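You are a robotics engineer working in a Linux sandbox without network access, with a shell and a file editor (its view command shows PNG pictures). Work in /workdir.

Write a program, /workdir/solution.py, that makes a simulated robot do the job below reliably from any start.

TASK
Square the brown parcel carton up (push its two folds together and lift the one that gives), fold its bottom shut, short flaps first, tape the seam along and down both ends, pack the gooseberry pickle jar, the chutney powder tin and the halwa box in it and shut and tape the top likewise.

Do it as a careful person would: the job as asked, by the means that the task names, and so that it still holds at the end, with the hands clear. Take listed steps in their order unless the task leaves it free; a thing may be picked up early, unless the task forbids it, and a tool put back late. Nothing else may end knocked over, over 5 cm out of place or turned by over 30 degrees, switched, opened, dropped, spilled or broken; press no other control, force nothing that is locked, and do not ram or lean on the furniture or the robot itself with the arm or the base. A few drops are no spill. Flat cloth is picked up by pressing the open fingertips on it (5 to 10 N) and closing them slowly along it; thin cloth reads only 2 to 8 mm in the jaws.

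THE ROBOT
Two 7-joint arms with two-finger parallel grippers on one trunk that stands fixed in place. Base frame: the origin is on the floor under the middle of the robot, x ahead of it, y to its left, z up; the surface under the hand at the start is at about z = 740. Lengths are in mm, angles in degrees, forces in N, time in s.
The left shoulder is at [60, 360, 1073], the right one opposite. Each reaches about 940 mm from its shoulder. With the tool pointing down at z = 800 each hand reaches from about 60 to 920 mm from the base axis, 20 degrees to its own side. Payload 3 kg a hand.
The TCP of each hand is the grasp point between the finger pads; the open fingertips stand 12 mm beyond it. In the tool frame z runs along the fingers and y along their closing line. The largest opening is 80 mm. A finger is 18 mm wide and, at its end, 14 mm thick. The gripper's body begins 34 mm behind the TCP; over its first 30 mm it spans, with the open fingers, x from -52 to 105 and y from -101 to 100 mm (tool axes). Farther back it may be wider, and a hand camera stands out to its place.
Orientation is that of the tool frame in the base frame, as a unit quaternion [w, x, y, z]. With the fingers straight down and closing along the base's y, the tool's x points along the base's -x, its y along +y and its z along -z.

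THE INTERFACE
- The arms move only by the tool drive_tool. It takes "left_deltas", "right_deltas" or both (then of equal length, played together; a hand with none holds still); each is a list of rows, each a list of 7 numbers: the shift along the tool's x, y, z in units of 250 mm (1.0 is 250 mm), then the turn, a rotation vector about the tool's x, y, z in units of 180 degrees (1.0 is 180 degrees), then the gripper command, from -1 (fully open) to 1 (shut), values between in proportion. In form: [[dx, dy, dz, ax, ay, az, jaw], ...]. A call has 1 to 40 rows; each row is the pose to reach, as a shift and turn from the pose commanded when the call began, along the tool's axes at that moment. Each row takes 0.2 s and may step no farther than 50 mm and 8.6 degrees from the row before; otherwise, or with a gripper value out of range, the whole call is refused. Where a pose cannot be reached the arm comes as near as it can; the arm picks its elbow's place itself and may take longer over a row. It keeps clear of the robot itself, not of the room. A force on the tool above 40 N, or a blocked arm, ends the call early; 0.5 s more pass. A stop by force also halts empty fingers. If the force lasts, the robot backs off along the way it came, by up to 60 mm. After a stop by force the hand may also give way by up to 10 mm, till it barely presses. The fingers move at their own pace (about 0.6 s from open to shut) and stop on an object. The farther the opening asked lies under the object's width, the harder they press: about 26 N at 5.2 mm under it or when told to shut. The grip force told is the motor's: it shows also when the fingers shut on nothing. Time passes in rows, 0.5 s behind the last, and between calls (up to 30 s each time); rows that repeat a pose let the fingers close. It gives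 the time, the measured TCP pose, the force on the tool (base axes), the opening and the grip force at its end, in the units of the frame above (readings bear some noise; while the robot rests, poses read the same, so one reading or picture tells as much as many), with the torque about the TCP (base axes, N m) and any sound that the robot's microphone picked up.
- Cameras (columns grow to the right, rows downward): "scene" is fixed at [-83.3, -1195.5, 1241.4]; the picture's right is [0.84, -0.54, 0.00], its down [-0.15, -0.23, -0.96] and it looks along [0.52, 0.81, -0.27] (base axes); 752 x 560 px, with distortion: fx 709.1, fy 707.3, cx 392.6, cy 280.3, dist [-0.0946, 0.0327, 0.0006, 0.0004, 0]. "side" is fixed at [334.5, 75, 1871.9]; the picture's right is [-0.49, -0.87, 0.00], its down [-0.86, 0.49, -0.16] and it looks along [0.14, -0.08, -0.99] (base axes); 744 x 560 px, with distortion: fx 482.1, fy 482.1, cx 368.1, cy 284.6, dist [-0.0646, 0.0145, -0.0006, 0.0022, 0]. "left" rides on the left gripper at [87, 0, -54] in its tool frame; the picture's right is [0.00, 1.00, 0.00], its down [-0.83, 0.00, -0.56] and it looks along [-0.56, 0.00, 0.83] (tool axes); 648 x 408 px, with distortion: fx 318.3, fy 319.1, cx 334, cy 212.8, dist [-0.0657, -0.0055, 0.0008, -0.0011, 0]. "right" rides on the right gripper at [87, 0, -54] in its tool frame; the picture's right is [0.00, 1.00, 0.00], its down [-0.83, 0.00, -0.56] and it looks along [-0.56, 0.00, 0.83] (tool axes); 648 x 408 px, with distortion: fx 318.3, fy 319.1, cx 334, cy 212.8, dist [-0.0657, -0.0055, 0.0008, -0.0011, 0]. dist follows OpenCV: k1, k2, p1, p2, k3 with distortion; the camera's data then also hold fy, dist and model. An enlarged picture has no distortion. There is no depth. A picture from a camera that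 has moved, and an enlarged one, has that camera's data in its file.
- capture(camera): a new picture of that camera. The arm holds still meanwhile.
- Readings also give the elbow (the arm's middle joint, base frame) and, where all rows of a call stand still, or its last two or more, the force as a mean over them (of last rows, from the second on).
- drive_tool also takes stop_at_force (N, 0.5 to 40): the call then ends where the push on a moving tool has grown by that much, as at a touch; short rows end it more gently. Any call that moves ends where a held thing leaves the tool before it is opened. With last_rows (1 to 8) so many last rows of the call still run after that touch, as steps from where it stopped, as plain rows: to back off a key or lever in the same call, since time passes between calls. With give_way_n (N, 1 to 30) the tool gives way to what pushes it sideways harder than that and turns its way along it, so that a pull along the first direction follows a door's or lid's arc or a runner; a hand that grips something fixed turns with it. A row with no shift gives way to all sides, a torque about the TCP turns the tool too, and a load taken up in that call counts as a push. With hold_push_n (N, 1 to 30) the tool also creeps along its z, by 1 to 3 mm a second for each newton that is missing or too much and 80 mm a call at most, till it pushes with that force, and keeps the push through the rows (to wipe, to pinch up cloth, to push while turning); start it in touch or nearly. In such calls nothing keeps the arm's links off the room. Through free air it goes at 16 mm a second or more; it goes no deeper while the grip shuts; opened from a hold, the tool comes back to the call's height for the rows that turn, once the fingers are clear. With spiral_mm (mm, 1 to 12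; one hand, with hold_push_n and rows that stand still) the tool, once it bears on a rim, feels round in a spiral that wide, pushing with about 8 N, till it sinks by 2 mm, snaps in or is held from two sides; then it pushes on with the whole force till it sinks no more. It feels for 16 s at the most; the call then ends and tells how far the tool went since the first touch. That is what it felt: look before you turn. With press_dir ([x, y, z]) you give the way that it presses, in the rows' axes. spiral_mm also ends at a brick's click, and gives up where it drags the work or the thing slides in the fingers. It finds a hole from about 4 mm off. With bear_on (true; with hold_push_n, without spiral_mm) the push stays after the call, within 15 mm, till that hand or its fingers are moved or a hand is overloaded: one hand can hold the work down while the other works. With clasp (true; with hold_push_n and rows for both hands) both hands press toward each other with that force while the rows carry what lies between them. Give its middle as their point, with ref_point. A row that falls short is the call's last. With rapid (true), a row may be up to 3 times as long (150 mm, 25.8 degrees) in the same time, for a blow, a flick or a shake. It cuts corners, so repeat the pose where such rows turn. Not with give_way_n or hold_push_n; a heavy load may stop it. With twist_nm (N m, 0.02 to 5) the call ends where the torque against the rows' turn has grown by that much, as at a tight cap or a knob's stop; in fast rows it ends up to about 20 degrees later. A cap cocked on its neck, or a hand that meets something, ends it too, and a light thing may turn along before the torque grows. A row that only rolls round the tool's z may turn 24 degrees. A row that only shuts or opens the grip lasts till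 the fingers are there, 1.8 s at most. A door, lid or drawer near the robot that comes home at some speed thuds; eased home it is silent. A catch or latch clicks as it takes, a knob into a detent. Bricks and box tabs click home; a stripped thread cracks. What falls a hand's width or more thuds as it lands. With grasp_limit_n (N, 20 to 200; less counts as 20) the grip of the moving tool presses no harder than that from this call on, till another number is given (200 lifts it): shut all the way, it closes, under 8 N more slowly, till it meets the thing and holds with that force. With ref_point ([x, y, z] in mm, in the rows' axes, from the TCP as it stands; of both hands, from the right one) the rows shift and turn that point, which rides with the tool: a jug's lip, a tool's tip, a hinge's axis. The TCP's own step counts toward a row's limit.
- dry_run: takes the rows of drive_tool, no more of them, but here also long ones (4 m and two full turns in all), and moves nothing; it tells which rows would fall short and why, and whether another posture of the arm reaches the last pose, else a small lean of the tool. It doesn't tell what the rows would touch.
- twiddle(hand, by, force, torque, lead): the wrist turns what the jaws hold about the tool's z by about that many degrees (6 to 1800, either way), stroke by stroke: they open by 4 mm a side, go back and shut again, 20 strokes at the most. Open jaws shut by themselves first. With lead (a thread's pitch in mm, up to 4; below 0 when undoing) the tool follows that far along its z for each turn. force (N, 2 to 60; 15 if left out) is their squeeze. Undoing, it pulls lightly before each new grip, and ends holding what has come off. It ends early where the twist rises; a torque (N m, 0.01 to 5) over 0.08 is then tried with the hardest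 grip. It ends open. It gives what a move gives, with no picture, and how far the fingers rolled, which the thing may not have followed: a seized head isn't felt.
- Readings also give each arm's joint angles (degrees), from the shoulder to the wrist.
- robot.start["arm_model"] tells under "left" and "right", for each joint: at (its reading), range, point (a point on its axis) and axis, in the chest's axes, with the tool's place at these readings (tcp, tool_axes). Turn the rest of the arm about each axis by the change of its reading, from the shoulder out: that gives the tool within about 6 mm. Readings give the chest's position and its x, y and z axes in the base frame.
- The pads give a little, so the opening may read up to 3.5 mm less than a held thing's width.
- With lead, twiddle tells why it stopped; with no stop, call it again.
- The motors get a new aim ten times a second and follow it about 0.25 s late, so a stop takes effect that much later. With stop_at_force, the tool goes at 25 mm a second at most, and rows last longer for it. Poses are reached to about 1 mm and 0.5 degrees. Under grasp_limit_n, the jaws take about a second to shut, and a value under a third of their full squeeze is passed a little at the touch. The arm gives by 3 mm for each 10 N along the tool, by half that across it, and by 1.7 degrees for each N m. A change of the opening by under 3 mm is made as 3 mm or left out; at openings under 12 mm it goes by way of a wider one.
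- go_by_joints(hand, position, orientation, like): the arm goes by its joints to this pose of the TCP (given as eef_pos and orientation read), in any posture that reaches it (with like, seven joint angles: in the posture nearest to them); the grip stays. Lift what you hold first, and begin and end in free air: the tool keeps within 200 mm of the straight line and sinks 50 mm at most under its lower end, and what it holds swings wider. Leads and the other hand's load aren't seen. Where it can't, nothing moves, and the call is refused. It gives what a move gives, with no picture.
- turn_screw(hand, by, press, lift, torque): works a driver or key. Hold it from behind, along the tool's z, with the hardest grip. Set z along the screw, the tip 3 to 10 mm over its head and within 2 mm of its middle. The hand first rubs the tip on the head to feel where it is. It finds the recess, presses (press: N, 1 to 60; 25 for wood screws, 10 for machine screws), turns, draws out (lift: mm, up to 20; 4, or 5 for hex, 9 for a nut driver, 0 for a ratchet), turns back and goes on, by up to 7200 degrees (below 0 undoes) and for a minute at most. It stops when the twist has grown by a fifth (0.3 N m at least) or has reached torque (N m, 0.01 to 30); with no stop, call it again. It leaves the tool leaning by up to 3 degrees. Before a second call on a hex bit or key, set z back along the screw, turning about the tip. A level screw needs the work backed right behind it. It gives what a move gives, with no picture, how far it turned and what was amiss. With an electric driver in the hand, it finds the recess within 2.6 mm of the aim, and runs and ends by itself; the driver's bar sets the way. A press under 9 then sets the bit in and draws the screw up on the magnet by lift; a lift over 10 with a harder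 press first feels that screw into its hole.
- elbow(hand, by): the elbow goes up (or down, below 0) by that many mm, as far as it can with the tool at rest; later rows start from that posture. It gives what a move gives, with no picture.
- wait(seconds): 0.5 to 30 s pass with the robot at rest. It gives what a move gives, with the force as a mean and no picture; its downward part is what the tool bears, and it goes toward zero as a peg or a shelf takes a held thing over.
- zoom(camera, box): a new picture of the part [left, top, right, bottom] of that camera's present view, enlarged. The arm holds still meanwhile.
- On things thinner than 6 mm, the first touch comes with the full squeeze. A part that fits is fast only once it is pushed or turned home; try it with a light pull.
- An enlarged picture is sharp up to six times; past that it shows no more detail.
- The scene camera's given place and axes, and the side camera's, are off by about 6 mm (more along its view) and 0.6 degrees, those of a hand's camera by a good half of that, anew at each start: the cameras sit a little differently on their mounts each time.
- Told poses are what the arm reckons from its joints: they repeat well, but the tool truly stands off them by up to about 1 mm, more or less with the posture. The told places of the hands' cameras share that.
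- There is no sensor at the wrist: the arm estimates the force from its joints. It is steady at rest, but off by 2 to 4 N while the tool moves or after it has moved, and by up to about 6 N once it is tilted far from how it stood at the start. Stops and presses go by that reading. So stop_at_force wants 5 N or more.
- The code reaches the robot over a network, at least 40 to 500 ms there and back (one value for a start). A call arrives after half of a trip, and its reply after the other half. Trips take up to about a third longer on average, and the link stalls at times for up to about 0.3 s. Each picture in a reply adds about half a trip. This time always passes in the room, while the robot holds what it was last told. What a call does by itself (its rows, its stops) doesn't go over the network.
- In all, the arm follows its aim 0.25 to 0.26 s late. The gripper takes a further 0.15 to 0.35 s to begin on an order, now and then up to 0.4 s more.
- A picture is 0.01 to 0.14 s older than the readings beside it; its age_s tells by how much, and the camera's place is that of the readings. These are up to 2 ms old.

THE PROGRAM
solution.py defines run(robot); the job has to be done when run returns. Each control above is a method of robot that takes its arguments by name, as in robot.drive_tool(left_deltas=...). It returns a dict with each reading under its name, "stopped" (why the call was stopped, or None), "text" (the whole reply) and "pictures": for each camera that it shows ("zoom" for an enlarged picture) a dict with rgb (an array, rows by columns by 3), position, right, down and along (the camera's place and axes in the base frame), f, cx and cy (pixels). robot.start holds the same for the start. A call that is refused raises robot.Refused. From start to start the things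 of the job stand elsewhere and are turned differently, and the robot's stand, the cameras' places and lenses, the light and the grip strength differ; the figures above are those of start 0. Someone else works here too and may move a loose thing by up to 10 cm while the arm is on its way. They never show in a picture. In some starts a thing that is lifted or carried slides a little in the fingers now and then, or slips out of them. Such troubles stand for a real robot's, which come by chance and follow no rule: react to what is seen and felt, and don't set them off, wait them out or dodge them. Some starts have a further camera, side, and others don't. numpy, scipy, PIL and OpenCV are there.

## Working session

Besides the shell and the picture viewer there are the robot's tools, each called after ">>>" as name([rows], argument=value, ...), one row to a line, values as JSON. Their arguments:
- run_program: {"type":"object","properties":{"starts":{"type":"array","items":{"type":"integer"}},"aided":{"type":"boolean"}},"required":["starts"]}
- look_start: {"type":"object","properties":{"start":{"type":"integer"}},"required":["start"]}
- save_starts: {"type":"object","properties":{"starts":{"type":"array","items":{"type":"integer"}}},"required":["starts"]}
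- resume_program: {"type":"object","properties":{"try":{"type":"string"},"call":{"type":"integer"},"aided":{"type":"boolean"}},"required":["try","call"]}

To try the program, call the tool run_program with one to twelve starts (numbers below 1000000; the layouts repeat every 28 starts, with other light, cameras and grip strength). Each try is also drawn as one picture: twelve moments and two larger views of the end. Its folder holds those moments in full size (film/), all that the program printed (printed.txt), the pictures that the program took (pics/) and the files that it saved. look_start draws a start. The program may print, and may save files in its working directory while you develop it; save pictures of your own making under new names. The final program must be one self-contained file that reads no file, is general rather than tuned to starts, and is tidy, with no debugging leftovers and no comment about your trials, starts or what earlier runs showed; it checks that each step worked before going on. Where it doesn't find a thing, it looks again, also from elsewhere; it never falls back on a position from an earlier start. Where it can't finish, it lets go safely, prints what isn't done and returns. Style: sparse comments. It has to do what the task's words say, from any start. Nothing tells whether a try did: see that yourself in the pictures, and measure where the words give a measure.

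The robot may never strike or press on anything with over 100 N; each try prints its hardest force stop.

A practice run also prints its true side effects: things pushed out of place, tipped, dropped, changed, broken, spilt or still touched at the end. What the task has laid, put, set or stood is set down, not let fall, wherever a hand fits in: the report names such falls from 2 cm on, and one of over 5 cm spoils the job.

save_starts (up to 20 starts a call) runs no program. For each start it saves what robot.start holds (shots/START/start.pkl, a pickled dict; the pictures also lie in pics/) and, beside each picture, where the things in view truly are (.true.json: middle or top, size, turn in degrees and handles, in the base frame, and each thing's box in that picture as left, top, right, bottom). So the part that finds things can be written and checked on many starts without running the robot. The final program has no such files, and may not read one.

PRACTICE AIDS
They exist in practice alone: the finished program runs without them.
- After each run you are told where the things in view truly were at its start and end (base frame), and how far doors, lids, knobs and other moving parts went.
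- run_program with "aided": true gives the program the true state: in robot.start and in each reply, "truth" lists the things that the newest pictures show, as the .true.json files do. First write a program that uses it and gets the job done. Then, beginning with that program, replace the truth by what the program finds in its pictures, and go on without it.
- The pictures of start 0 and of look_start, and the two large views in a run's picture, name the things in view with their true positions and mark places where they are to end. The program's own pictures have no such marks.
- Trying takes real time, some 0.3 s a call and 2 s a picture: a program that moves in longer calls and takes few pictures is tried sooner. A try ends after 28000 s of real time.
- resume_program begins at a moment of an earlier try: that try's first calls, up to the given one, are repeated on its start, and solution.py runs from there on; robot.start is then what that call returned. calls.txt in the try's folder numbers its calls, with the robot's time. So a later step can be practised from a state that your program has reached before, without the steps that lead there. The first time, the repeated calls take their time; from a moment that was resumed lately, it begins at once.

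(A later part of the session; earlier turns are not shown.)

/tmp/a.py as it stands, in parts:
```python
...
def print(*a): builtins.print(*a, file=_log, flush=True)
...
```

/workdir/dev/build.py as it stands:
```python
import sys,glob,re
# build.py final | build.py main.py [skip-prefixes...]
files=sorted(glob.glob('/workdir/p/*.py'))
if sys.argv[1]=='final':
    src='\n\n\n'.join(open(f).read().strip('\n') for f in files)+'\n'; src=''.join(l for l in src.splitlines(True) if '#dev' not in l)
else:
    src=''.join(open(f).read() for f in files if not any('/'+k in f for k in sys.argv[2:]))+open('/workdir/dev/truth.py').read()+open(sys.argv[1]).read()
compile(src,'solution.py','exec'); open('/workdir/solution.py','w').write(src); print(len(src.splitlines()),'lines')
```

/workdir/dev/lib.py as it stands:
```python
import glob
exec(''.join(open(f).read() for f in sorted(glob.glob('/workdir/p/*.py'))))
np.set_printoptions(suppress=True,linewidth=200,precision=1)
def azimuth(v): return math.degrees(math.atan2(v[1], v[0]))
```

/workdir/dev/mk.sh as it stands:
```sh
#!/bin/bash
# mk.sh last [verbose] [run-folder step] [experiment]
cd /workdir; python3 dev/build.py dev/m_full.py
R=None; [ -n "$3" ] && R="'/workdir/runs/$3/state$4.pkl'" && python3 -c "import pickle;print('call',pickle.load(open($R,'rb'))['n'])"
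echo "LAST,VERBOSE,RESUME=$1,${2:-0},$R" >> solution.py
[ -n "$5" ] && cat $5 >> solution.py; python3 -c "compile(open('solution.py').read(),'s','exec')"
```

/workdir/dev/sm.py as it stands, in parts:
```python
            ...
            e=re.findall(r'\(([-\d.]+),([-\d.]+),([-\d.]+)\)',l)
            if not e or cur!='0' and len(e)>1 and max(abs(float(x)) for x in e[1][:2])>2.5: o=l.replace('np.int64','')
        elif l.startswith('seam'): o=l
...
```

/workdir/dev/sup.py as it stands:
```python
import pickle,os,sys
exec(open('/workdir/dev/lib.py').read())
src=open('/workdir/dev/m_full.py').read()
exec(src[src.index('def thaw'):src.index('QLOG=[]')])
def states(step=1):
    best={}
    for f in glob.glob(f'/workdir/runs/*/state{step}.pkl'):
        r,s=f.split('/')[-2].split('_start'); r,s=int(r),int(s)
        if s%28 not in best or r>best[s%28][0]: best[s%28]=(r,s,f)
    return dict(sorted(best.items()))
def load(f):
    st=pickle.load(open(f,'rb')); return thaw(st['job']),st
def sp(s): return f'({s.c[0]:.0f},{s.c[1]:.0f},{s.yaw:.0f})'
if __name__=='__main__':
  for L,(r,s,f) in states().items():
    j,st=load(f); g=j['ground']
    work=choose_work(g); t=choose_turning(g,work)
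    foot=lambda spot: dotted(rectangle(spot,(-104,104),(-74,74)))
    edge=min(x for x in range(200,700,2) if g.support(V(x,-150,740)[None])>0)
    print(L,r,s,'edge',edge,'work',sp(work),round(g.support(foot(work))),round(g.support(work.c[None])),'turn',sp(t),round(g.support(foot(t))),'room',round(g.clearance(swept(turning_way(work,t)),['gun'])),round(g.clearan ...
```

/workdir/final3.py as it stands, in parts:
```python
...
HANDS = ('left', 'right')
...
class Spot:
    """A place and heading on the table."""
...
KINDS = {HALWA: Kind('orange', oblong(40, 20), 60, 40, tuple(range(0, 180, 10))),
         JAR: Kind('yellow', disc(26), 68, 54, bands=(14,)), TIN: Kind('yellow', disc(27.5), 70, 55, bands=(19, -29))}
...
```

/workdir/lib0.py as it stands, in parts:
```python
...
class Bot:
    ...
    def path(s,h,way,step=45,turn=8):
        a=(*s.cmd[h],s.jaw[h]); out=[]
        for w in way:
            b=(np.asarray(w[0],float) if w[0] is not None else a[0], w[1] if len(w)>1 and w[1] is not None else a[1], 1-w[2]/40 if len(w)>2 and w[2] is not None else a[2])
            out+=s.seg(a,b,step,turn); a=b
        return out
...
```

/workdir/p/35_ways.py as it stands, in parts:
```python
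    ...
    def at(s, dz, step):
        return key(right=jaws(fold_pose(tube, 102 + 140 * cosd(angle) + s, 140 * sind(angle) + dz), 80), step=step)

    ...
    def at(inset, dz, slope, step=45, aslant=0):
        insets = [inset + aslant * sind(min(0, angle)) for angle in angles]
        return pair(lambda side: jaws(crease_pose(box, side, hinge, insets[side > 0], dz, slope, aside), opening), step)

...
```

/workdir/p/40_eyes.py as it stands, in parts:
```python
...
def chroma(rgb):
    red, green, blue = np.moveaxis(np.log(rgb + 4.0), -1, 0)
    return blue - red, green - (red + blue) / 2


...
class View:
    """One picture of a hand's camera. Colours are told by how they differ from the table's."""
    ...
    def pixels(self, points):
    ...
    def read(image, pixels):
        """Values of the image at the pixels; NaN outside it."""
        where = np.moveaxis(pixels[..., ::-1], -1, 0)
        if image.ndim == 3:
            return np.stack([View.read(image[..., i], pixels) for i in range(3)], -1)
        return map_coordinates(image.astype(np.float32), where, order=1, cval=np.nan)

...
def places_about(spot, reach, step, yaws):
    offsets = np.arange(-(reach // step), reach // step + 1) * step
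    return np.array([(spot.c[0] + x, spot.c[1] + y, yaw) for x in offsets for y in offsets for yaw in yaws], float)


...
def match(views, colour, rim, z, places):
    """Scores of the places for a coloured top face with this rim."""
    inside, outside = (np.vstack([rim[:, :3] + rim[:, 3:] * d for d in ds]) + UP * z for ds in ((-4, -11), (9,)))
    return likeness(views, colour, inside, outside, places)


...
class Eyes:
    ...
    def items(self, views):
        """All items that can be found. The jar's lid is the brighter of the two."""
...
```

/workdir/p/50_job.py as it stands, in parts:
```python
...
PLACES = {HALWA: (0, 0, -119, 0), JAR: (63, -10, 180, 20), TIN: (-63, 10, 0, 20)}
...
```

```bash
cd /workdir && export OMP_NUM_THREADS=1 && python3 dev/scan.py; ls runs/130_start147/pics | head -8
```

```text
240
cool 2058r=0.05 2094r=0.10 2053r=0.11 2038r=0.11 2010l=0.11 ... med 0.24 ... 2055r=0.37 2011r=0.38 2103r=0.38 2011l=0.39 2072r=0.39 2111r=0.40
green 2031l=0.02 2001l=0.03 2053r=0.03 2079r=0.03 2011r=0.03 ... med 0.05 ... 2027r=0.08 2098l=0.08 2099l=0.08 2067r=0.09 2076l=0.09 2096r=0.10
light 2027r=80.88 2071r=82.67 2090r=84.20 2072r=90.97 2099r=92.24 ... med 122.08 ... 2008l=165.76 2007l=168.65 2098l=169.60 2035l=179.42 2044l=182.78 2105l=191.97
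noise 2081l=0.44 2025l=0.48 2001l=0.48 2052r=0.51 2027r=0.51 ... med 0.90 ... 2083l=1.58 2104r=1.59 2091l=1.63 2051r=1.65 2028r=1.70 2112r=1.74
sharp 2005r=2.05 2068r=2.05 2025l=2.08 2078r=2.10 2109l=2.12 ... med 2.70 ... 2074r=3.28 2031l=3.29 2065r=3.39 2038r=3.44 2042l=3.45 2102r=3.47
clip 2005r=0.00 2090r=0.00 2090l=0.00 2091r=0.00 2011r=0.00 ... med 0.00 ... 2044l=0.08 2105l=0.09 2100l=0.09 2100r=0.10 2018r=0.11 2070l=0.12
000_left.json
000_left.png
000_right.json
000_right.png
000_scene.json
000_scene.png
000_side.json
000_side.png
```

```bash
cd /workdir && python3 - <<'E'
from PIL import Image, ImageDraw
fs=[('runs/130_start147/pics/000_right.png','147r'),('runs/130_start147/pics/000_left.png','147l')]+[(f'shots/{s[:4]}/pics/000_{"left" if s[4]=="l" else "right"}.png',s) for s in '2058r 2111r 2027r 2105l 2070l 2112r 2068r 2096r 2044l 2071r'.split()]
im=Image.new('RGB',(4*324,3*204))
for i,(f,n) in enumerate(fs):
    p=Image.open(f).convert('RGB').resize((324,204)); ImageDraw.Draw(p).text((4,4),n,fill=(255,0,0)); im.paste(p,(i%4*324,i//4*204))
im.save('/tmp/a.png')
E
```

```text
(no output)
```

View /tmp/a.png

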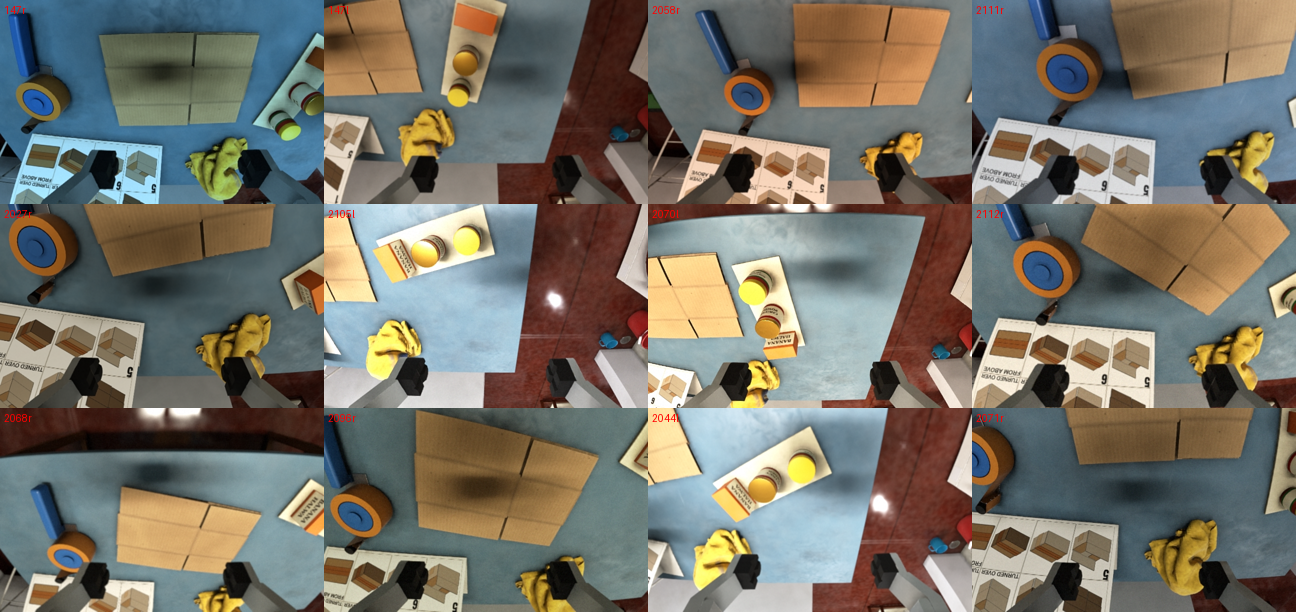

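```bash
cd /workdir && export OMP_NUM_THREADS=1 && dev/mk.sh 17 0 && echo "NOTES=0; import warnings; warnings.simplefilter('ignore')" >> solution.py
```

```text
2155 lines
```

>>> run_program(starts=[2105,2044,2070,2027,2058,2100], aided=true)

```text
start 2105: the program ran to its end; ended at 710 s after 317 calls; force stops 0; side effects: none; picture: runs/138_start2105/film.png
truly, at the start (base frame, mm): brown parcel carton middle [623.0, -68.0, 742.0], turned -93.0 degrees; gooseberry pickle jar middle [569.0, 321.0, 782.0], turned -165.0 degrees; brown parcel carton inside top [579.0, -66.0, 813.0], turned -93.0 degrees; chutney powder tin middle [592.0, 234.0, 783.0], turned -165.0 degrees; halwa box middle [615.0, 147.0, 778.0], turned -165.0 degrees; brown parcel carton back bottom flap middle [529.0, -203.0, 751.0], turned to 0.0 degrees (shut 90.0, open 0.0); brown parcel carton back wall middle [616.0, -208.0, 751.0], turned to 178.0 degrees (shut 90.0, open 0.0); brown parcel carton right bottom flap middle [532.0, -233.0, 744.0], turned to -0.0 degrees (shut 90.0, open 0.0); brown parcel carton front bottom flap middle [537.0, -63.0, 742.0], turned to 0.0 degrees (shut 90.0, open 0.0); brown parcel carton left bottom flap middle [542.0, -34.0, 748.0], turned to 0.0 degrees (shut 90.0, open 0.0); brown parcel carton back top flap middle [702.0, -212.0, 751.0], turned to 0.0 degrees (shut 90.0, open 0.0); brown parcel carton left wall middle [625.0, -38.0, 748.0], turned to 2.0 degrees (shut 90.0, open 0.0); brown parcel carton front top flap middle [709.0, -73.0, 742.0], turned to 0.0 degrees (shut 90.0, open 0.0); brown parcel carton left top flap middle [707.0, -42.0, 748.0], turned to 0.0 degrees (shut 90.0, open 0.0); blue tape gun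 middle [581.0, -390.0, 769.0], turned 9.0 degrees; food board middle [592.0, 234.0, 744.0], turned -165.0 degrees
truly, at the end (base frame, mm): brown parcel carton middle [593.0, -164.0, 792.0], turned -131.0 degrees; gooseberry pickle jar middle [490.0, -158.0, 781.0], turned -174.0 degrees; chutney powder tin middle [584.0, -83.0, 782.0], turned 4.0 degrees; halwa box middle [537.0, -121.0, 777.0], turned 111.0 degrees; brown parcel carton right top flap middle [492.0, -170.0, 839.0], turned to 90.0 degrees (shut 90.0, open 0.0); brown parcel carton back top flap middle [507.0, -99.0, 843.0], turned to 90.3 degrees (shut 90.0, open 0.0); brown parcel carton left top flap middle [580.0, -71.0, 839.0], turned to 90.0 degrees (shut 90.0, open 0.0); brown parcel carton front top flap middle [566.0, -141.0, 843.0], turned to 90.3 degrees (shut 90.0, open 0.0); brown parcel carton right wall middle [470.0, -198.0, 792.0], turned to 87.2 degrees (shut 90.0, open 0.0); brown parcel carton back wall middle [479.0, -76.0, 792.0], turned to 92.8 degrees (shut 90.0, open 0.0)
truly, parts that move: brown parcel carton back bottom flap turns from 90 (shut) to 0 (open) degrees: 0 at the start, -1.5 to 90.2 on the way, 90 at the end; brown parcel carton back wall turns from 90 (shut) to 0 (open) degrees: 178 at the start, 84.7 to 178 on the way, 92.8 at the end; brown parcel carton right bottom flap turns from 90 (shut) to 0 (open) degrees: -0 at the start, -0 to 106.1 on the way, 89.7 at the end; brown parcel carton front bottom flap turns from 90 (shut) to 0 (open) degrees: 0 at the start, -1.5 to 90.3 on the way, 90 at the end; brown parcel carton left bottom flap turns from 90 (shut) to 0 (open) degrees: 0 at the start, 0 to 105.2 on the way, 89.7 at the end; brown parcel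 carton back top flap turns from 90 (shut) to 0 (open) degrees: 0 at the start, -76.7 to 90.3 on the way, 90.3 at the end; brown parcel carton left wall turns from 90 (shut) to 0 (open) degrees: 2 at the start, 2 to 95.3 on the way, 87.2 at the end; brown parcel carton front top flap turns from 90 (shut) to 0 (open) degrees: 0 at the start, -74 to 90.3 on the way, 90.3 at the end

start 2044: the program ran to its end; ended at 690 s after 315 calls; force stops 0; side effects: none; picture: runs/138_start2044/film.png
truly, at the start (base frame, mm): brown parcel carton middle [439.0, -9.0, 742.0], turned -83.0 degrees; gooseberry pickle jar middle [520.0, 349.0, 782.0], turned -154.0 degrees; brown parcel carton inside top [394.0, -14.0, 813.0], turned -83.0 degrees; chutney powder tin middle [560.0, 269.0, 783.0], turned -154.0 degrees; halwa box middle [600.0, 188.0, 778.0], turned -154.0 degrees; brown parcel carton back top flap middle [542.0, -137.0, 751.0], turned to 0.0 degrees (shut 90.0, open 0.0); food board middle [560.0, 269.0, 744.0], turned -154.0 degrees; carton leaflet middle [834.0, -346.0, 873.0], turned -101.0 degrees; brown parcel carton back wall middle [456.0, -147.0, 751.0], turned to 178.0 degrees (shut 90.0, open 0.0); brown parcel carton front top flap middle [524.0, 2.0, 742.0], turned to 0.0 degrees (shut 90.0, open 0.0); blue tape gun middle [518.0, -354.0, 769.0], turned 17.0 degrees; brown parcel carton left top flap middle [517.0, 32.0, 748.0], turned to 0.0 degrees (shut 90.0, open 0.0); yellow school t-shirt middle [829.0, 70.0, 775.0], its own corners (two of the hem, then the upper outer ends) [[748.0, 75.0, 742.0], [824.0, 93.0, 741.0], [845.0, -28.0, 741.0], [768.0, 143.0, 743.0]], the middle of its top edge [921.0, 17.0, 742.0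], 17% lying open; brown parcel carton left wall middle [435.0, 21.0, 748.0], turned to 2.0 degrees (shut 90.0, open 0.0); brown parcel carton back bottom flap middle [371.0, -158.0, 751.0], turned to 0.0 degrees (shut 90.0, open 0.0); brown parcel carton front bottom flap middle [353.0, -20.0, 742.0], turned to 0.0 degrees (shut 90.0, open 0.0)
truly, at the end (base frame, mm): brown parcel carton middle [573.0, -124.0, 792.0], turned -129.0 degrees; gooseberry pickle jar middle [467.0, -121.0, 781.0], turned -162.0 degrees; brown parcel carton inside top [517.0, -78.0, 748.0], turned -129.0 degrees; chutney powder tin middle [564.0, -38.0, 782.0], turned 14.0 degrees; halwa box middle [516.0, -78.0, 777.0], turned -68.0 degrees; brown parcel carton right top flap middle [472.0, -131.0, 839.0], turned to 89.7 degrees (shut 90.0, open 0.0); brown parcel carton back top flap middle [485.0, -61.0, 843.0], turned to 90.0 degrees (shut 90.0, open 0.0); brown parcel carton left top flap middle [558.0, -30.0, 839.0], turned to 89.7 degrees (shut 90.0, open 0.0); brown parcel carton front top flap middle [545.0, -101.0, 843.0], turned to 90.0 degrees (shut 90.0, open 0.0); brown parcel carton right wall middle [451.0, -160.0, 792.0], turned to 87.2 degrees (shut 90.0, open 0.0)
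truly, parts that move: brown parcel carton back top flap turns from 90 (shut) to 0 (open) degrees: 0 at the start, -76.2 to 90 on the way, 90 at the end; brown parcel carton back wall turns from 90 (shut) to 0 (open) degrees: 178 at the start, 84.9 to 178 on the way, 92.8 at the end; brown parcel carton front top flap turns from 90 (shut) to 0 (open) degrees: 0 at the start, -71 to 90.3 on the way, 90 at the end; brown parcel carton left top flap turns from 90 (shut) to 0 (open) degrees: 0 at the start, -0.4 to 90 on the way, 89.7 at the end; brown parcel carton left wall turns from 90 (shut) to 0 (open) degrees: 2 at the start, 2 to 95.1 on the way, 87.2 at the end; brown parcel carton back bottom flap turns from 90 (shut) to 0 (open) degrees: 0 at the start, -6.2 to 90 on the way, 90 at the end; brown parcel carton front bottom flap turns from 90 (shut) to 0 (open) degrees: 0 at the start, -2.4 to 90 on the way, 90 at the end; brown parcel carton right bottom flap turns from 90 (shut) to 0 (open) degrees: -0 at the start, -0 to 103.9 on the way, 89.7 at the end

start 2070: the program ran to its end; ended at 708 s after 316 calls; force stops 0; side effects: none; picture: runs/138_start2070/film.png
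truly, at the start (base frame, mm): brown parcel carton middle [690.0, -160.0, 742.0], turned -90.0 degrees; gooseberry pickle jar middle [632.0, 26.0, 782.0], turned -80.0 degrees; brown parcel carton inside top [645.0, -160.0, 813.0], turned -90.0 degrees; chutney powder tin middle [721.0, 41.0, 783.0], turned -81.0 degrees; halwa box middle [810.0, 56.0, 778.0], turned -80.0 degrees; brown parcel carton back bottom flap middle [604.0, -300.0, 751.0], turned to 0.0 degrees (shut 90.0, open 0.0); brown parcel carton front bottom flap middle [604.0, -160.0, 742.0], turned to 0.0 degrees (shut 90.0, open 0.0); brown parcel carton right bottom flap middle [608.0, -330.0, 744.0], turned to -0.0 degrees (shut 90.0, open 0.0); brown parcel carton left bottom flap middle [608.0, -130.0, 748.0], turned to 0.0 degrees (shut 90.0, open 0.0); food board middle [721.0, 41.0, 744.0], turned -80.0 degrees; brown parcel carton back wall middle [690.0, -300.0, 751.0], turned to 178.0 degrees (shut 90.0, open 0.0); brown parcel carton right wall middle [690.0, -330.0, 744.0], turned to 2.0 degrees (shut 90.0, open 0.0); brown parcel carton left wall middle [690.0, -130.0, 748.0], turned to 2.0 degrees (shut 90.0, open 0.0); brown parcel carton back top flap middle [776.0, -300.0, 751.0], turned to 0.0 degrees (shut 90.0, open 0.0); brown parcel carton right top flap middle [772.0, -330.0, 744.0], turned to -0.0 degrees (shut 90.0, open 0.0); brown parcel carton left top flap middle [772.0, -130.0, 748.0], turned to 0.0 degrees (shut 90.0, open 0.0)
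truly, at the end (base frame, mm): brown parcel carton middle [613.0, -207.0, 792.0], turned -128.0 degrees; gooseberry pickle jar middle [510.0, -209.0, 781.0], turned -88.0 degrees; brown parcel carton inside top [556.0, -164.0, 748.0], turned -128.0 degrees; chutney powder tin middle [599.0, -123.0, 782.0], turned 52.0 degrees; halwa box middle [548.0, -163.0, 777.0], turned -67.0 degrees; brown parcel carton right top flap middle [513.0, -218.0, 839.0], turned to 90.0 degrees (shut 90.0, open 0.0); brown parcel carton back top flap middle [524.0, -147.0, 843.0], turned to 90.3 degrees (shut 90.0, open 0.0); brown parcel carton left top flap middle [596.0, -115.0, 839.0], turned to 90.0 degrees (shut 90.0, open 0.0); brown parcel carton front top flap middle [585.0, -186.0, 843.0], turned to 90.3 degrees (shut 90.0, open 0.0); brown parcel carton right wall middle [492.0, -247.0, 792.0], turned to 87.2 degrees (shut 90.0, open 0.0); brown parcel carton back wall middle [495.0, -125.0, 792.0], turned to 92.8 degrees (shut 90.0, open 0.0)
truly, parts that move: brown parcel carton back bottom flap turns from 90 (shut) to 0 (open) degrees: 0 at the start, -1.4 to 90.1 on the way, 90 at the end; brown parcel carton front bottom flap turns from 90 (shut) to 0 (open) degrees: 0 at the start, -1.7 to 90.3 on the way, 90 at the end; brown parcel carton right bottom flap turns from 90 (shut) to 0 (open) degrees: -0 at the start, -0 to 106.4 on the way, 89.7 at the end; brown parcel carton left bottom flap turns from 90 (shut) to 0 (open) degrees: 0 at the start, 0 to 103.7 on the way, 89.7 at the end; brown parcel carton back wall turns from 90 (shut) to 0 (open) degrees: 178 at the start, 85 to 178 on the way, 92.8 at the end; brown parcel carton right wall turns from 90 (shut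) to 0 (open) degrees: 2 at the start, 2 to 95 on the way, 87.2 at the end; brown parcel carton left wall turns from 90 (shut) to 0 (open) degrees: 2 at the start, 2 to 95 on the way, 87.2 at the end; brown parcel carton back top flap turns from 90 (shut) to 0 (open) degrees: 0 at the start, -76.7 to 90.3 on the way, 90.3 at the end

start 2027: the program ran to its end; ended at 720 s after 322 calls; force stops 0; side effects: none; picture: runs/138_start2027/film.png
truly, at the start (base frame, mm): brown parcel carton middle [547.0, -85.0, 742.0], turned -79.0 degrees; gooseberry pickle jar middle [619.0, 295.0, 782.0], turned -140.0 degrees; brown parcel carton inside top [503.0, -94.0, 813.0], turned -79.0 degrees; chutney powder tin middle [677.0, 226.0, 783.0], turned -140.0 degrees; halwa box middle [734.0, 156.0, 778.0], turned -140.0 degrees; brown parcel carton back top flap middle [658.0, -207.0, 751.0], turned to 0.0 degrees (shut 90.0, open 0.0); brown parcel carton back wall middle [573.0, -223.0, 751.0], turned to 178.0 degrees (shut 90.0, open 0.0); brown parcel carton front top flap middle [632.0, -69.0, 742.0], turned to 0.0 degrees (shut 90.0, open 0.0); brown parcel carton left top flap middle [622.0, -40.0, 748.0], turned to 0.0 degrees (shut 90.0, open 0.0); brown parcel carton left wall middle [541.0, -56.0, 748.0], turned to 2.0 degrees (shut 90.0, open 0.0); brown parcel carton back bottom flap middle [488.0, -239.0, 751.0], turned to 0.0 degrees (shut 90.0, open 0.0); blue tape gun middle [599.0, -422.0, 769.0], turned 1.0 degrees; brown parcel carton front bottom flap middle [462.0, -102.0, 742.0], turned to 0.0 degrees (shut 90.0, open 0.0); food board middle [677.0, 226.0, 744.0], turned -140.0 degrees; brown parcel carton left bottom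 flap middle [460.0, -71.0, 748.0], turned to 0.0 degrees (shut 90.0, open 0.0); yellow school t-shirt middle [929.0, 20.0, 775.0], its own corners (two of the hem, then the upper outer ends) [[848.0, 25.0, 742.0], [924.0, 43.0, 741.0], [945.0, -78.0, 741.0], [868.0, 93.0, 743.0]], the middle of its top edge [1021.0, -33.0, 742.0], 17% lying open
truly, at the end (base frame, mm): brown parcel carton middle [591.0, -125.0, 792.0], turned -131.0 degrees; gooseberry pickle jar middle [487.0, -122.0, 781.0], turned -150.0 degrees; brown parcel carton inside top [536.0, -78.0, 748.0], turned -131.0 degrees; chutney powder tin middle [583.0, -43.0, 782.0], turned 6.0 degrees; halwa box middle [535.0, -79.0, 777.0], turned -68.0 degrees; brown parcel carton right top flap middle [490.0, -130.0, 839.0], turned to 90.0 degrees (shut 90.0, open 0.0); brown parcel carton back top flap middle [505.0, -60.0, 843.0], turned to 90.3 degrees (shut 90.0, open 0.0); brown parcel carton left top flap middle [578.0, -31.0, 839.0], turned to 90.0 degrees (shut 90.0, open 0.0); brown parcel carton front top flap middle [564.0, -102.0, 843.0], turned to 90.3 degrees (shut 90.0, open 0.0); brown parcel carton right wall middle [468.0, -158.0, 792.0], turned to 87.2 degrees (shut 90.0, open 0.0); brown parcel carton back wall middle [478.0, -36.0, 792.0], turned to 92.8 degrees (shut 90.0, open 0.0)
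truly, parts that move: brown parcel carton back top flap turns from 90 (shut) to 0 (open) degrees: 0 at the start, -73.2 to 90.3 on the way, 90.3 at the end; brown parcel carton back wall turns from 90 (shut) to 0 (open) degrees: 178 at the start, 85.1 to 178 on the way, 92.8 at the end; brown parcel carton front top flap turns from 90 (shut) to 0 (open) degrees: 0 at the start, -72.6 to 90.4 on the way, 90.3 at the end; brown parcel carton left top flap turns from 90 (shut) to 0 (open) degrees: 0 at the start, -0.1 to 102.1 on the way, 90 at the end; brown parcel carton left wall turns from 90 (shut) to 0 (open) degrees: 2 at the start, 2 to 94.9 on the way, 87.2 at the end; brown parcel carton back bottom flap turns from 90 (shut) to 0 (open) degrees: 0 at the start, -4.4 to 90.3 on the way, 90 at the end; brown parcel carton front bottom flap turns from 90 (shut) to 0 (open) degrees: 0 at the start, -1.5 to 90.3 on the way, 90 at the end; brown parcel carton left bottom flap turns from 90 (shut) to 0 (open) degrees: 0 at the start, 0 to 105.6 on the way, 89.7 at the end

start 2058: the program ran to its end; ended at 799 s after 371 calls; force stops 0; side effects: none; picture: runs/138_start2058/film.png
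truly, at the start (base frame, mm): brown parcel carton middle [540.0, -210.0, 742.0], turned -90.0 degrees; gooseberry pickle jar middle [423.0, 83.0, 782.0], turned -85.0 degrees; brown parcel carton inside top [495.0, -210.0, 813.0], turned -90.0 degrees; chutney powder tin middle [513.0, 90.0, 783.0], turned -86.0 degrees; halwa box middle [603.0, 97.0, 778.0], turned -85.0 degrees; brown parcel carton back wall middle [540.0, -350.0, 751.0], turned to 178.0 degrees (shut 90.0, open 0.0); brown parcel carton back bottom flap middle [454.0, -350.0, 751.0], turned to 0.0 degrees (shut 90.0, open 0.0); brown parcel carton right wall middle [540.0, -380.0, 744.0], turned to 2.0 degrees (shut 90.0, open 0.0); brown parcel carton right bottom flap middle [458.0, -380.0, 744.0], turned to -0.0 degrees (shut 90.0, open 0.0); brown parcel carton back top flap middle [626.0, -350.0, 751.0], turned to 0.0 degrees (shut 90.0, open 0.0); brown parcel carton right top flap middle [622.0, -380.0, 744.0], turned to -0.0 degrees (shut 90.0, open 0.0); blue tape gun middle [570.0, -580.0, 769.0], turned 10.0 degrees; food board middle [513.0, 90.0, 744.0], turned -85.0 degrees; brown parcel carton front bottom flap middle [454.0, -210.0, 742.0], turned to 0.0 degrees (shut 90.0, open 0.0); brown parcel carton left wall middle [540.0, -180.0, 748.0], turned to 2.0 degrees (shut 90.0, open 0.0); brown parcel carton left bottom flap middle [458.0, -180.0, 748.0], turned to 0.0 degrees (shut 90.0, open 0.0)
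truly, at the end (base frame, mm): brown parcel carton middle [576.0, -200.0, 792.0], turned -126.0 degrees; gooseberry pickle jar middle [471.0, -200.0, 781.0], turned -91.0 degrees; brown parcel carton inside top [518.0, -159.0, 748.0], turned -126.0 degrees; chutney powder tin middle [559.0, -118.0, 782.0], turned -71.0 degrees; halwa box middle [514.0, -162.0, 777.0], turned -64.0 degrees; brown parcel carton right top flap middle [476.0, -214.0, 839.0], turned to 90.0 degrees (shut 90.0, open 0.0); brown parcel carton back top flap middle [485.0, -143.0, 843.0], turned to 90.2 degrees (shut 90.0, open 0.0); brown parcel carton left top flap middle [556.0, -108.0, 839.0], turned to 90.0 degrees (shut 90.0, open 0.0); brown parcel carton front top flap middle [547.0, -180.0, 843.0], turned to 90.3 degrees (shut 90.0, open 0.0); brown parcel carton right wall middle [456.0, -244.0, 792.0], turned to 87.2 degrees (shut 90.0, open 0.0)
truly, parts that move: brown parcel carton back wall turns from 90 (shut) to 0 (open) degrees: 178 at the start, 84.8 to 178 on the way, 92.8 at the end; brown parcel carton back bottom flap turns from 90 (shut) to 0 (open) degrees: 0 at the start, -3 to 90.3 on the way, 90 at the end; brown parcel carton right wall turns from 90 (shut) to 0 (open) degrees: 2 at the start, 2 to 95.3 on the way, 87.2 at the end; brown parcel carton right bottom flap turns from 90 (shut) to 0 (open) degrees: -0 at the start, -0.1 to 105.2 on the way, 89.7 at the end; brown parcel carton back top flap turns from 90 (shut) to 0 (open) degrees: 0 at the start, -75.9 to 90.2 on the way, 90.2 at the end; brown parcel carton right top flap turns from 90 (shut) to 0 (open) degrees: -0 at the start, -0 to 90 on the way, 90 at the end; brown parcel carton front bottom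 flap turns from 90 (shut) to 0 (open) degrees: 0 at the start, -1.5 to 90.2 on the way, 90 at the end; brown parcel carton left wall turns from 90 (shut) to 0 (open) degrees: 2 at the start, 2 to 95.3 on the way, 87.2 at the end

start 2100: the program ran to its end; ended at 730 s after 310 calls; force stops 0; side effects: none; picture: runs/138_start2100/film.png
truly, at the start (base frame, mm): gooseberry pickle jar middle [520.0, 349.0, 782.0], turned -154.0 degrees; brown parcel carton inside top [394.0, -14.0, 813.0], turned -83.0 degrees; chutney powder tin middle [560.0, 269.0, 783.0], turned -154.0 degrees; halwa box middle [600.0, 188.0, 778.0], turned -154.0 degrees; food board middle [560.0, 269.0, 744.0], turned -154.0 degrees; brown parcel carton back top flap middle [542.0, -137.0, 751.0], turned to 0.0 degrees (shut 90.0, open 0.0); brown parcel carton right top flap middle [542.0, -167.0, 744.0], turned to -0.0 degrees (shut 90.0, open 0.0); brown parcel carton back wall middle [456.0, -147.0, 751.0], turned to 178.0 degrees (shut 90.0, open 0.0); carton leaflet middle [834.0, -346.0, 873.0], turned -101.0 degrees; brown parcel carton right wall middle [460.0, -178.0, 744.0], turned to 2.0 degrees (shut 90.0, open 0.0); blue tape gun middle [518.0, -354.0, 769.0], turned 17.0 degrees; brown parcel carton front top flap middle [524.0, 2.0, 742.0], turned to 0.0 degrees (shut 90.0, open 0.0); brown parcel carton left top flap middle [517.0, 32.0, 748.0], turned to 0.0 degrees (shut 90.0, open 0.0); yellow school t-shirt middle [829.0, 70.0, 775.0], its own corners (two of the hem, then the upper outer ends) [[748.0, 75.0, 742.0], [824.0, 93.0, 741.0], [845.0, -28.0, 741.0], [768.0, 143.0, 743.0]], the middle of its top edge [921.0, 17.0, 742.0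], 17% lying open; brown parcel carton left wall middle [435.0, 21.0, 748.0], turned to 2.0 degrees (shut 90.0, open 0.0); brown parcel carton back bottom flap middle [371.0, -158.0, 751.0], turned to 0.0 degrees (shut 90.0, open 0.0)
truly, at the end (base frame, mm): brown parcel carton middle [568.0, -139.0, 792.0], turned -128.0 degrees; gooseberry pickle jar middle [467.0, -140.0, 781.0], turned -158.0 degrees; brown parcel carton inside top [512.0, -95.0, 748.0], turned -128.0 degrees; chutney powder tin middle [557.0, -56.0, 782.0], turned -162.0 degrees; halwa box middle [511.0, -95.0, 777.0], turned -67.0 degrees; brown parcel carton right top flap middle [468.0, -148.0, 839.0], turned to 90.0 degrees (shut 90.0, open 0.0); brown parcel carton back top flap middle [480.0, -77.0, 843.0], turned to 90.2 degrees (shut 90.0, open 0.0); brown parcel carton left top flap middle [553.0, -46.0, 839.0], turned to 90.0 degrees (shut 90.0, open 0.0); brown parcel carton front top flap middle [541.0, -117.0, 843.0], turned to 90.3 degrees (shut 90.0, open 0.0); brown parcel carton right wall middle [447.0, -177.0, 792.0], turned to 87.2 degrees (shut 90.0, open 0.0); brown parcel carton back wall middle [452.0, -55.0, 792.0], turned to 92.8 degrees (shut 90.0, open 0.0)
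truly, parts that move: brown parcel carton back top flap turns from 90 (shut) to 0 (open) degrees: 0 at the start, -76.9 to 90.3 on the way, 90.2 at the end; brown parcel carton right top flap turns from 90 (shut) to 0 (open) degrees: -0 at the start, -0 to 90 on the way, 90 at the end; brown parcel carton back wall turns from 90 (shut) to 0 (open) degrees: 178 at the start, 85 to 178 on the way, 92.8 at the end; brown parcel carton right wall turns from 90 (shut) to 0 (open) degrees: 2 at the start, 2 to 95 on the way, 87.2 at the end; brown parcel carton front top flap turns from 90 (shut) to 0 (open) degrees: 0 at the start, -73.3 to 90.3 on the way, 90.3 at the end; brown parcel carton left top flap turns from 90 (shut) to 0 (open) degrees: 0 at the start, -0.2 to 90.2 on the way, 90 at the end; brown parcel carton left wall turns from 90 (shut) to 0 (open) degrees: 2 at the start, 2 to 95 on the way, 87.2 at the end; brown parcel carton back bottom flap turns from 90 (shut) to 0 (open) degrees: 0 at the start, -5.5 to 90.3 on the way, 90 at the end
```

```bash
cd /workdir && for s in 2105 2044 2070 2027 2058 2100; do echo "--- $s"; f=runs/138_start$s/log.txt; grep "Interrupted\|REFUSED\|Traceback\|== end" $f | cut -c1-180; grep "^item\|^inside\|^seam\|^hold\|^fallen\|^box" $f | cut -c1-60 | tr '\n' ';' | sed 's/np.float64//g; s/\([0-9]\.[0-9][0-9]\)[0-9]*/\1/g'; echo; grep -o "q0\.[0-9]*" $f | sort | head -3 | tr '\n' ' '; grep "  #[0-9]* \(halwa\|goose\|chutn\)" $f | sed 's/np.int64//; s/np.float64//' | awk '{printf "%s %s%s%s%s; ", $2,$4,$5,$6,$7}'; echo; done
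```

```text
--- 2105
== end #317 t710 real883
item halwa 0.51 0.96 0.0;item goose 0.69 0.98 0.0;item chutn 0.53 0.68 0.0;hold [ 19.1 178.3   0.4] 202 334;seam [0.7 0.6 0.9];item halwa 0.88 1.0 0.0;inside halwa 0.57;item goose 1.0 1.0 0.0;inside goose 1.0;item chutn 1.0 1.0 0.0;inside chutn 0.96;hold [ 19.7 177.7  -0.9] 223 336;seam [0.7 0.6 0.6];
q0.93 q0.96 q0.97 halwa (68))('(2.6,0.8,179.6)',68.0); goose (76))('(1.7,90.3,-165.6)',76.0); chutn (78))('(4.4,-86.4,164.1)',78.0); halwa (68))('(1.8,1.0,179.7)',68.0); goose (76))('(0.9,1.0,165.2)',76.0); chutn (78))('(1.0,1.0,162.1)',78.0); 
--- 2044
== end #315 t689 real880
item halwa 0.61 0.97 0.0;item goose 0.83 1.0 0.0;item chutn 0.67 0.98 0.0;hold [ 18.4 182.5   0.6] 193 282;seam [0.7 0.7 0.8];item halwa 0.83 1.0 0.0;inside halwa 0.89;item goose 0.98 0.93 0.0;inside goose 0.99;item chutn 0.95 0.9 0.0;inside chutn 0.98;hold [ 18.2 180.6   0.6] 209 286;seam [0.7 0.6 0.6];
q0.92 q0.93 q0.94 halwa (68))('(1.0,-1.1,-179.7)',68.0); goose (76))('(1.2,-0.3,136.1)',76.0); chutn (78))('(2.4,-0.1,153.3)',78.0); halwa (68))('(1.1,-2.5,-179.7)',68.0); goose (76))('(-0.3,-2.9,153.9)',76.0); chutn (78))('(1.0,-2.8,153.9)',78.0); 
--- 2070
== end #316 t707 real889
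item halwa 0.61 1.0 0.0;item goose 0.7 0.99 0.0;item chutn 0.57 0.62 0.0;hold [ 19.  170.6   0.4] 199 330;seam [0.7 0.7 1. ];item halwa 1.0 1.0 0.0;inside halwa 0.54;item goose 1.0 1.0 0.0;inside goose 0.99;item chutn 1.0 1.0 0.0;inside chutn 0.97;hold [ 18.6 173.    1.5] 165 282;seam [0.7 0.6 1.1];
q0.94 q0.96 q0.97 halwa (68))('(-0.0,-1.2,179.1)',68.0); goose (76))('(0.5,90.6,46.1)',76.0); chutn (78))('(2.4,-93.3,80.8)',78.0); halwa (68))('(0.0,0.1,-179.7)',68.0); goose (76))('(0.0,-0.5,80.4)',76.0); chutn (78))('(-0.1,-0.6,78.0)',78.0); 
--- 2027
== end #322 t720 real904
item halwa 0.86 1.0 0.0;item goose 0.78 0.95 0.0;item chutn 0.62 0.92 0.0;hold [ 18.1 188.9   1.5] 224 316;seam [0.8 0.7 1. ];item halwa 0.93 1.0 0.0;inside halwa 0.90;item goose 0.99 0.97 0.0;inside goose 0.92;item chutn 0.97 0.97 0.0;inside chutn 0.98;hold [ 18.7 180.2   0.7] 209 282;seam [0.8 0.7 0.6];
q0.91 q0.94 q0.94 halwa (68))('(2.6,-1.2,179.5)',68.0); goose (76))('(3.2,-0.0,146.2)',76.0); chutn (78))('(5.0,0.3,136.1)',78.0); halwa (68))('(1.5,-2.1,179.6)',68.0); goose (76))('(1.7,-1.7,140.0)',76.0); chutn (78))('(1.9,-1.6,140.1)',78.0); 
--- 2058
Interrupted: stopped in row 8 (right hand): the held thing left the tool; the commanded pose is now the measured one
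Interrupted: stopped in row 5 (right hand): the held thing left the tool; the commanded pose is now the measured one
== end #371 t798 real997
item halwa 0.71 1.0 0.0;item goose 0.74 0.93 0.0;item chutn 0.63 0.82 0.0;hold [ 17.9 198.3  -0.9] 234 324;seam [0.8 0.7 0.9];item halwa 0.99 0.86 0.0;inside halwa 0.89;item goose 0.99 0.83 0.0;inside goose 0.99;item chutn 0.98 0.9 0.0;inside chutn 0.98;hold [ 18.1 180.4  -1.4] 236 316;seam [0.8 0.7 0.8];
q0.92 q0.95 q0.95 halwa (68))('(-0.3,-2.6,179.5)',68.0); goose (76))('(1.0,88.7,79.4)',76.0); chutn (78))('(8.0,-92.2,85.8)',78.0); halwa (68))('(-2.2,-4.2,179.4)',68.0); goose (76))('(-0.5,-3.7,85.8)',76.0); chutn (78))('(-2.2,-3.9,84.9)',78.0); 
--- 2100
== end #310 t730 real903
item halwa 0.59 1.0 0.0;item goose 0.8 1.0 0.0;item chutn 0.54 0.95 0.0;hold [ 18.5 179.8  -0.3] 208 314;seam [0.7 0.8 0.7];item halwa 0.92 1.0 0.0;inside halwa 0.84;item goose 1.0 1.0 0.0;inside goose 0.97;item chutn 0.95 1.0 0.0;inside chutn 0.96;hold [ 18.1 179.   -0. ] 222 318;seam [0.8 0.7 0.6];
q0.90 q0.91 q0.92 halwa (68))('(1.5,-0.4,-179.8)',68.0); goose (76))('(1.5,0.2,165.9)',76.0); chutn (78))('(3.2,1.1,155.0)',78.0); halwa (68))('(1.3,-1.2,-179.7)',68.0); goose (76))('(1.5,-1.8,154.2)',76.0); chutn (78))('(1.5,-1.2,154.1)',78.0); 
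```

```bash
cd /workdir && export OMP_NUM_THREADS=1 && cat > dev/ins.py <<'E'
exec(open('/workdir/dev/sup.py').read().split("if __name__")[0])
from PIL import Image
def views_after(d,step):
    j,st=load(d+f'/state{step+1}.pkl'); shots=pickle.load(open(d+'/shots2.pkl','rb'))
    S=[s for s in shots if s['n']<=st['n']][-2:]
    first={h:next(s for s in shots if s['hand']==h) for h in HANDS}
    tints=st.get('tints') or {h:View(h,first[h]['pic'],np.zeros(6)).tint for h in HANDS}
    return j,[View(s['hand'],s['pic'],st['mounts'][s['hand']],tints[s['hand']]) for s in S]
def place(j,name):
    s,n,f,_=PLACES[name]; b=j['carton'].spot; return Spot(*b.at(s,n)[:2],b.yaw+f)
if __name__=='__main__':
  tiles=[]
  for r in ('138_start2105','138_start2070','138_start2027'):
    j,V2=views_after('/workdir/runs/'+r,11); row=[]
    for v in V2:
        c=v.pixels(place(j,HALWA).at(0,0,67)).astype(int); sl=np.s_[max(0,c[1]-55):c[1]+55,max(0,c[0]-55):c[0]+55]
        im=v.rgb[sl].astype(np.uint8); m=np.zeros_like(im); m[v.masks['card'][sl]]=(120,80,40); m[v.masks['yellow'][sl]]=(255,255,0); m[v.masks['orange'][sl]]=(255,100,0)
        row+=[cv2.resize(x,(300,300),interpolation=cv2.INTER_NEAREST) for x in (im,m)]
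        print(r,v.hand,v.rgb[c[1],c[0]],np.round(np.array(chroma(v.rgb[c[1],c[0]]))-v.tint,2))
    tiles.append(np.hstack(row))
  Image.fromarray(np.vstack(tiles)).save('/tmp/a.png')
E
python3 dev/ins.py
```

```text
138_start2105 left [255. 204.  95.] [-1.2  0.2]
138_start2105 right [255. 208. 113.] [-1.1  0.2]
138_start2070 left [254. 198.  91.] [-1.1  0.2]
138_start2070 right [255. 198.  97.] [-1.   0.2]
138_start2027 left [241. 134.  56.] [-1.6  0.1]
138_start2027 right [254. 152.  63.] [-1.6  0.1]
```

View /tmp/a.png

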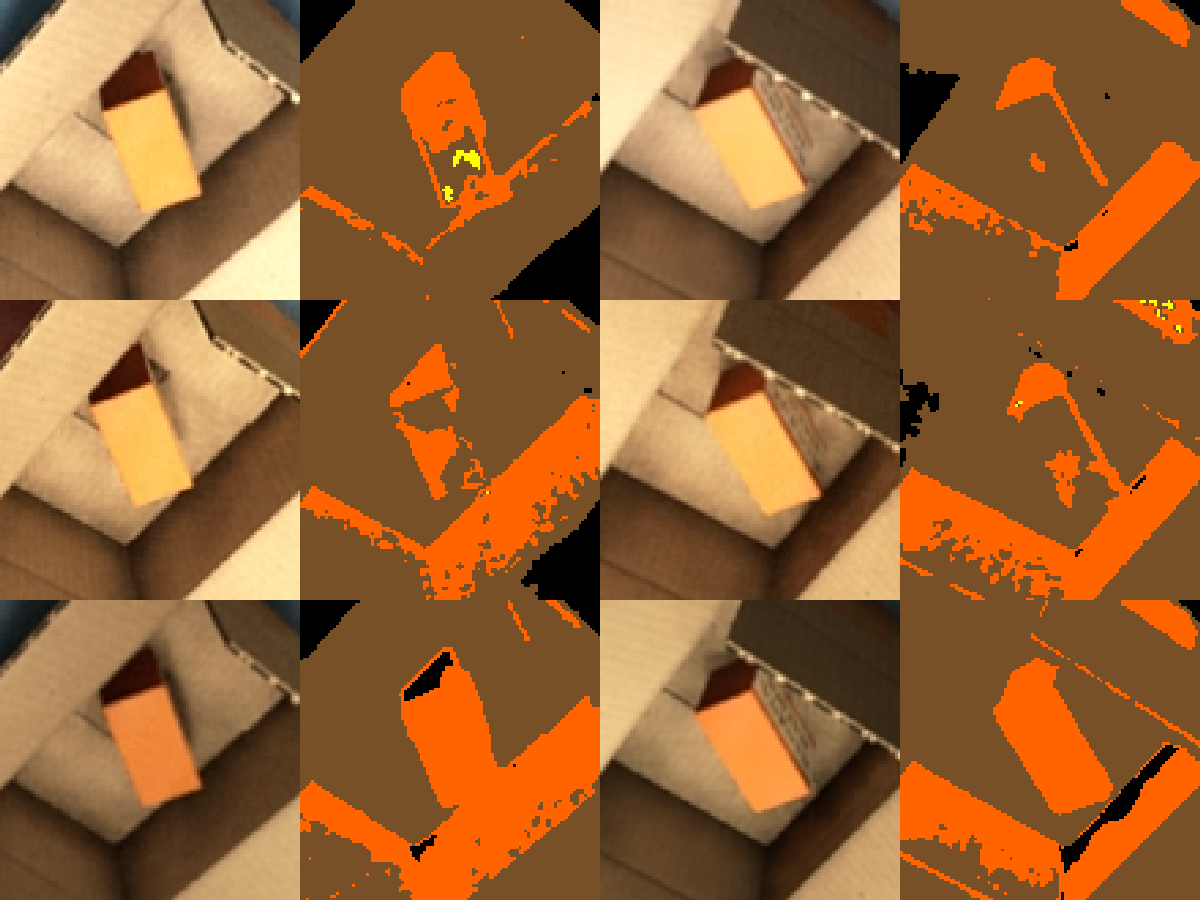

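```bash
cd /workdir && export OMP_NUM_THREADS=1 && cat > dev/ins2.py <<'E'
exec(open('/workdir/dev/ins.py').read().split("if __name__=='__main__':\n  tiles")[0])
ds=[os.path.dirname(f) for f in glob.glob('/workdir/runs/*/state12.pkl') if int(f.split('/')[-2].split('_')[0])>=97 and os.path.exists(os.path.dirname(f)+'/state1.pkl') and os.path.exists(os.path.dirname(f)+'/shots2.pkl')]
print(len(ds))
def masks(v,gain):
    sm=cv2.GaussianBlur(np.minimum(v.rgb*gain,255),(0,0),0.8); cool,green=(a-b for a,b in zip(chroma(sm),v.tint)); light=sm.mean(-1); warm=(cool<-0.6)&(light>22); red=sm[...,0]
    old=warm&(cool<-1.1)&(abs(green)<0.2)
    return {'old':old,'a':old|(red>248)&(cool<-0.9)&(abs(green)<0.27),'b':old|(red>248)&(cool<-0.8)&(abs(green)<0.3),'c':old&(red>110)|(red>248)&(cool<-0.85)&(abs(green)<0.3)}
kind=KINDS[HALWA]; out={}
for d in ds:
    for step in (10,11):
        j,vs=views_after(d,step); pl=places_about(place(j,HALWA),20,5,kind.yaws)
        for gain in (0.7,1,1.15):
            ms=[masks(v,gain) for v in vs]
            for k in ms[0]:
                sc=[]
                for v,m in zip(vs,ms): v.masks['orange']=m[k]; sc.append(match([v],'orange',kind.rim,67,pl).max())
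                out.setdefault((step,k,gain),[]).append((max(sc),d.split('/')[-1]))
for key,v in sorted(out.items()):
    v.sort(reverse=key[0]==10); print(key,' '.join(f'{s:.2f}' for s,_ in v[:5]),v[0][1],'med %.2f'%v[len(v)//2][0])
E
timeout 560 python3 dev/ins2.py
```

```text
51Traceback (most recent call last):
  File "/workdir/dev/ins2.py", line 14, in <module>
    for k in ms[0]:
             ~~^^^
IndexError: list index out of range
```

```bash
cd /workdir && export OMP_NUM_THREADS=1 && sed -i "s/        j,vs=views_after(d,step); pl=/        j,vs=views_after(d,step)\n        if len(vs)<2: continue\n        pl=/" dev/ins2.py && timeout 570 python3 dev/ins2.py
```

```text
51
(10, 'a', 0.7) 1.00 1.00 1.00 1.00 1.00 107_start111 med 0.96
(10, 'a', 1) 1.00 1.00 0.99 0.98 0.98 097_start57 med 0.88
(10, 'a', 1.15) 1.00 0.98 0.95 0.94 0.93 097_start57 med 0.87
(10, 'b', 0.7) 1.00 1.00 1.00 1.00 1.00 107_start111 med 0.96
(10, 'b', 1) 1.00 1.00 0.99 0.98 0.98 097_start57 med 0.88
(10, 'b', 1.15) 1.00 0.98 0.95 0.94 0.93 097_start57 med 0.87
(10, 'c', 0.7) 1.00 1.00 1.00 1.00 1.00 107_start111 med 1.00
(10, 'c', 1) 1.00 1.00 1.00 1.00 1.00 107_start111 med 1.00
(10, 'c', 1.15) 1.00 1.00 1.00 1.00 1.00 107_start111 med 1.00
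(10, 'old', 0.7) 1.00 1.00 1.00 1.00 1.00 107_start111 med 0.96
(10, 'old', 1) 1.00 1.00 0.99 0.98 0.98 097_start57 med 0.87
(10, 'old', 1.15) 1.00 0.98 0.95 0.94 0.93 097_start57 med 0.83
(11, 'a', 0.7) 0.42 0.59 0.82 0.87 0.89 138_start2070 med 0.98
(11, 'a', 1) 0.85 0.85 0.86 0.86 0.86 103_start77 med 0.90
(11, 'a', 1.15) 0.62 0.82 0.84 0.85 0.85 138_start2105 med 0.90
(11, 'b', 0.7) 0.42 0.59 0.82 0.87 0.89 138_start2070 med 0.98
(11, 'b', 1) 0.85 0.85 0.86 0.86 0.86 103_start77 med 0.90
(11, 'b', 1.15) 0.80 0.81 0.84 0.84 0.85 105_start98 med 0.90
(11, 'c', 0.7) 0.35 0.70 0.79 0.82 0.98 138_start2070 med 1.00
(11, 'c', 1) 0.86 0.95 0.98 0.99 1.00 097_start77 med 1.00
(11, 'c', 1.15) 0.79 0.97 0.98 0.99 1.00 097_start77 med 1.00
(11, 'old', 0.7) 0.42 0.59 0.82 0.87 0.89 138_start2070 med 0.98
(11, 'old', 1) 0.54 0.58 0.83 0.84 0.85 138_start2070 med 0.90
(11, 'old', 1.15) 0.32 0.33 0.39 0.54 0.68 138_start2105 med 0.89
```

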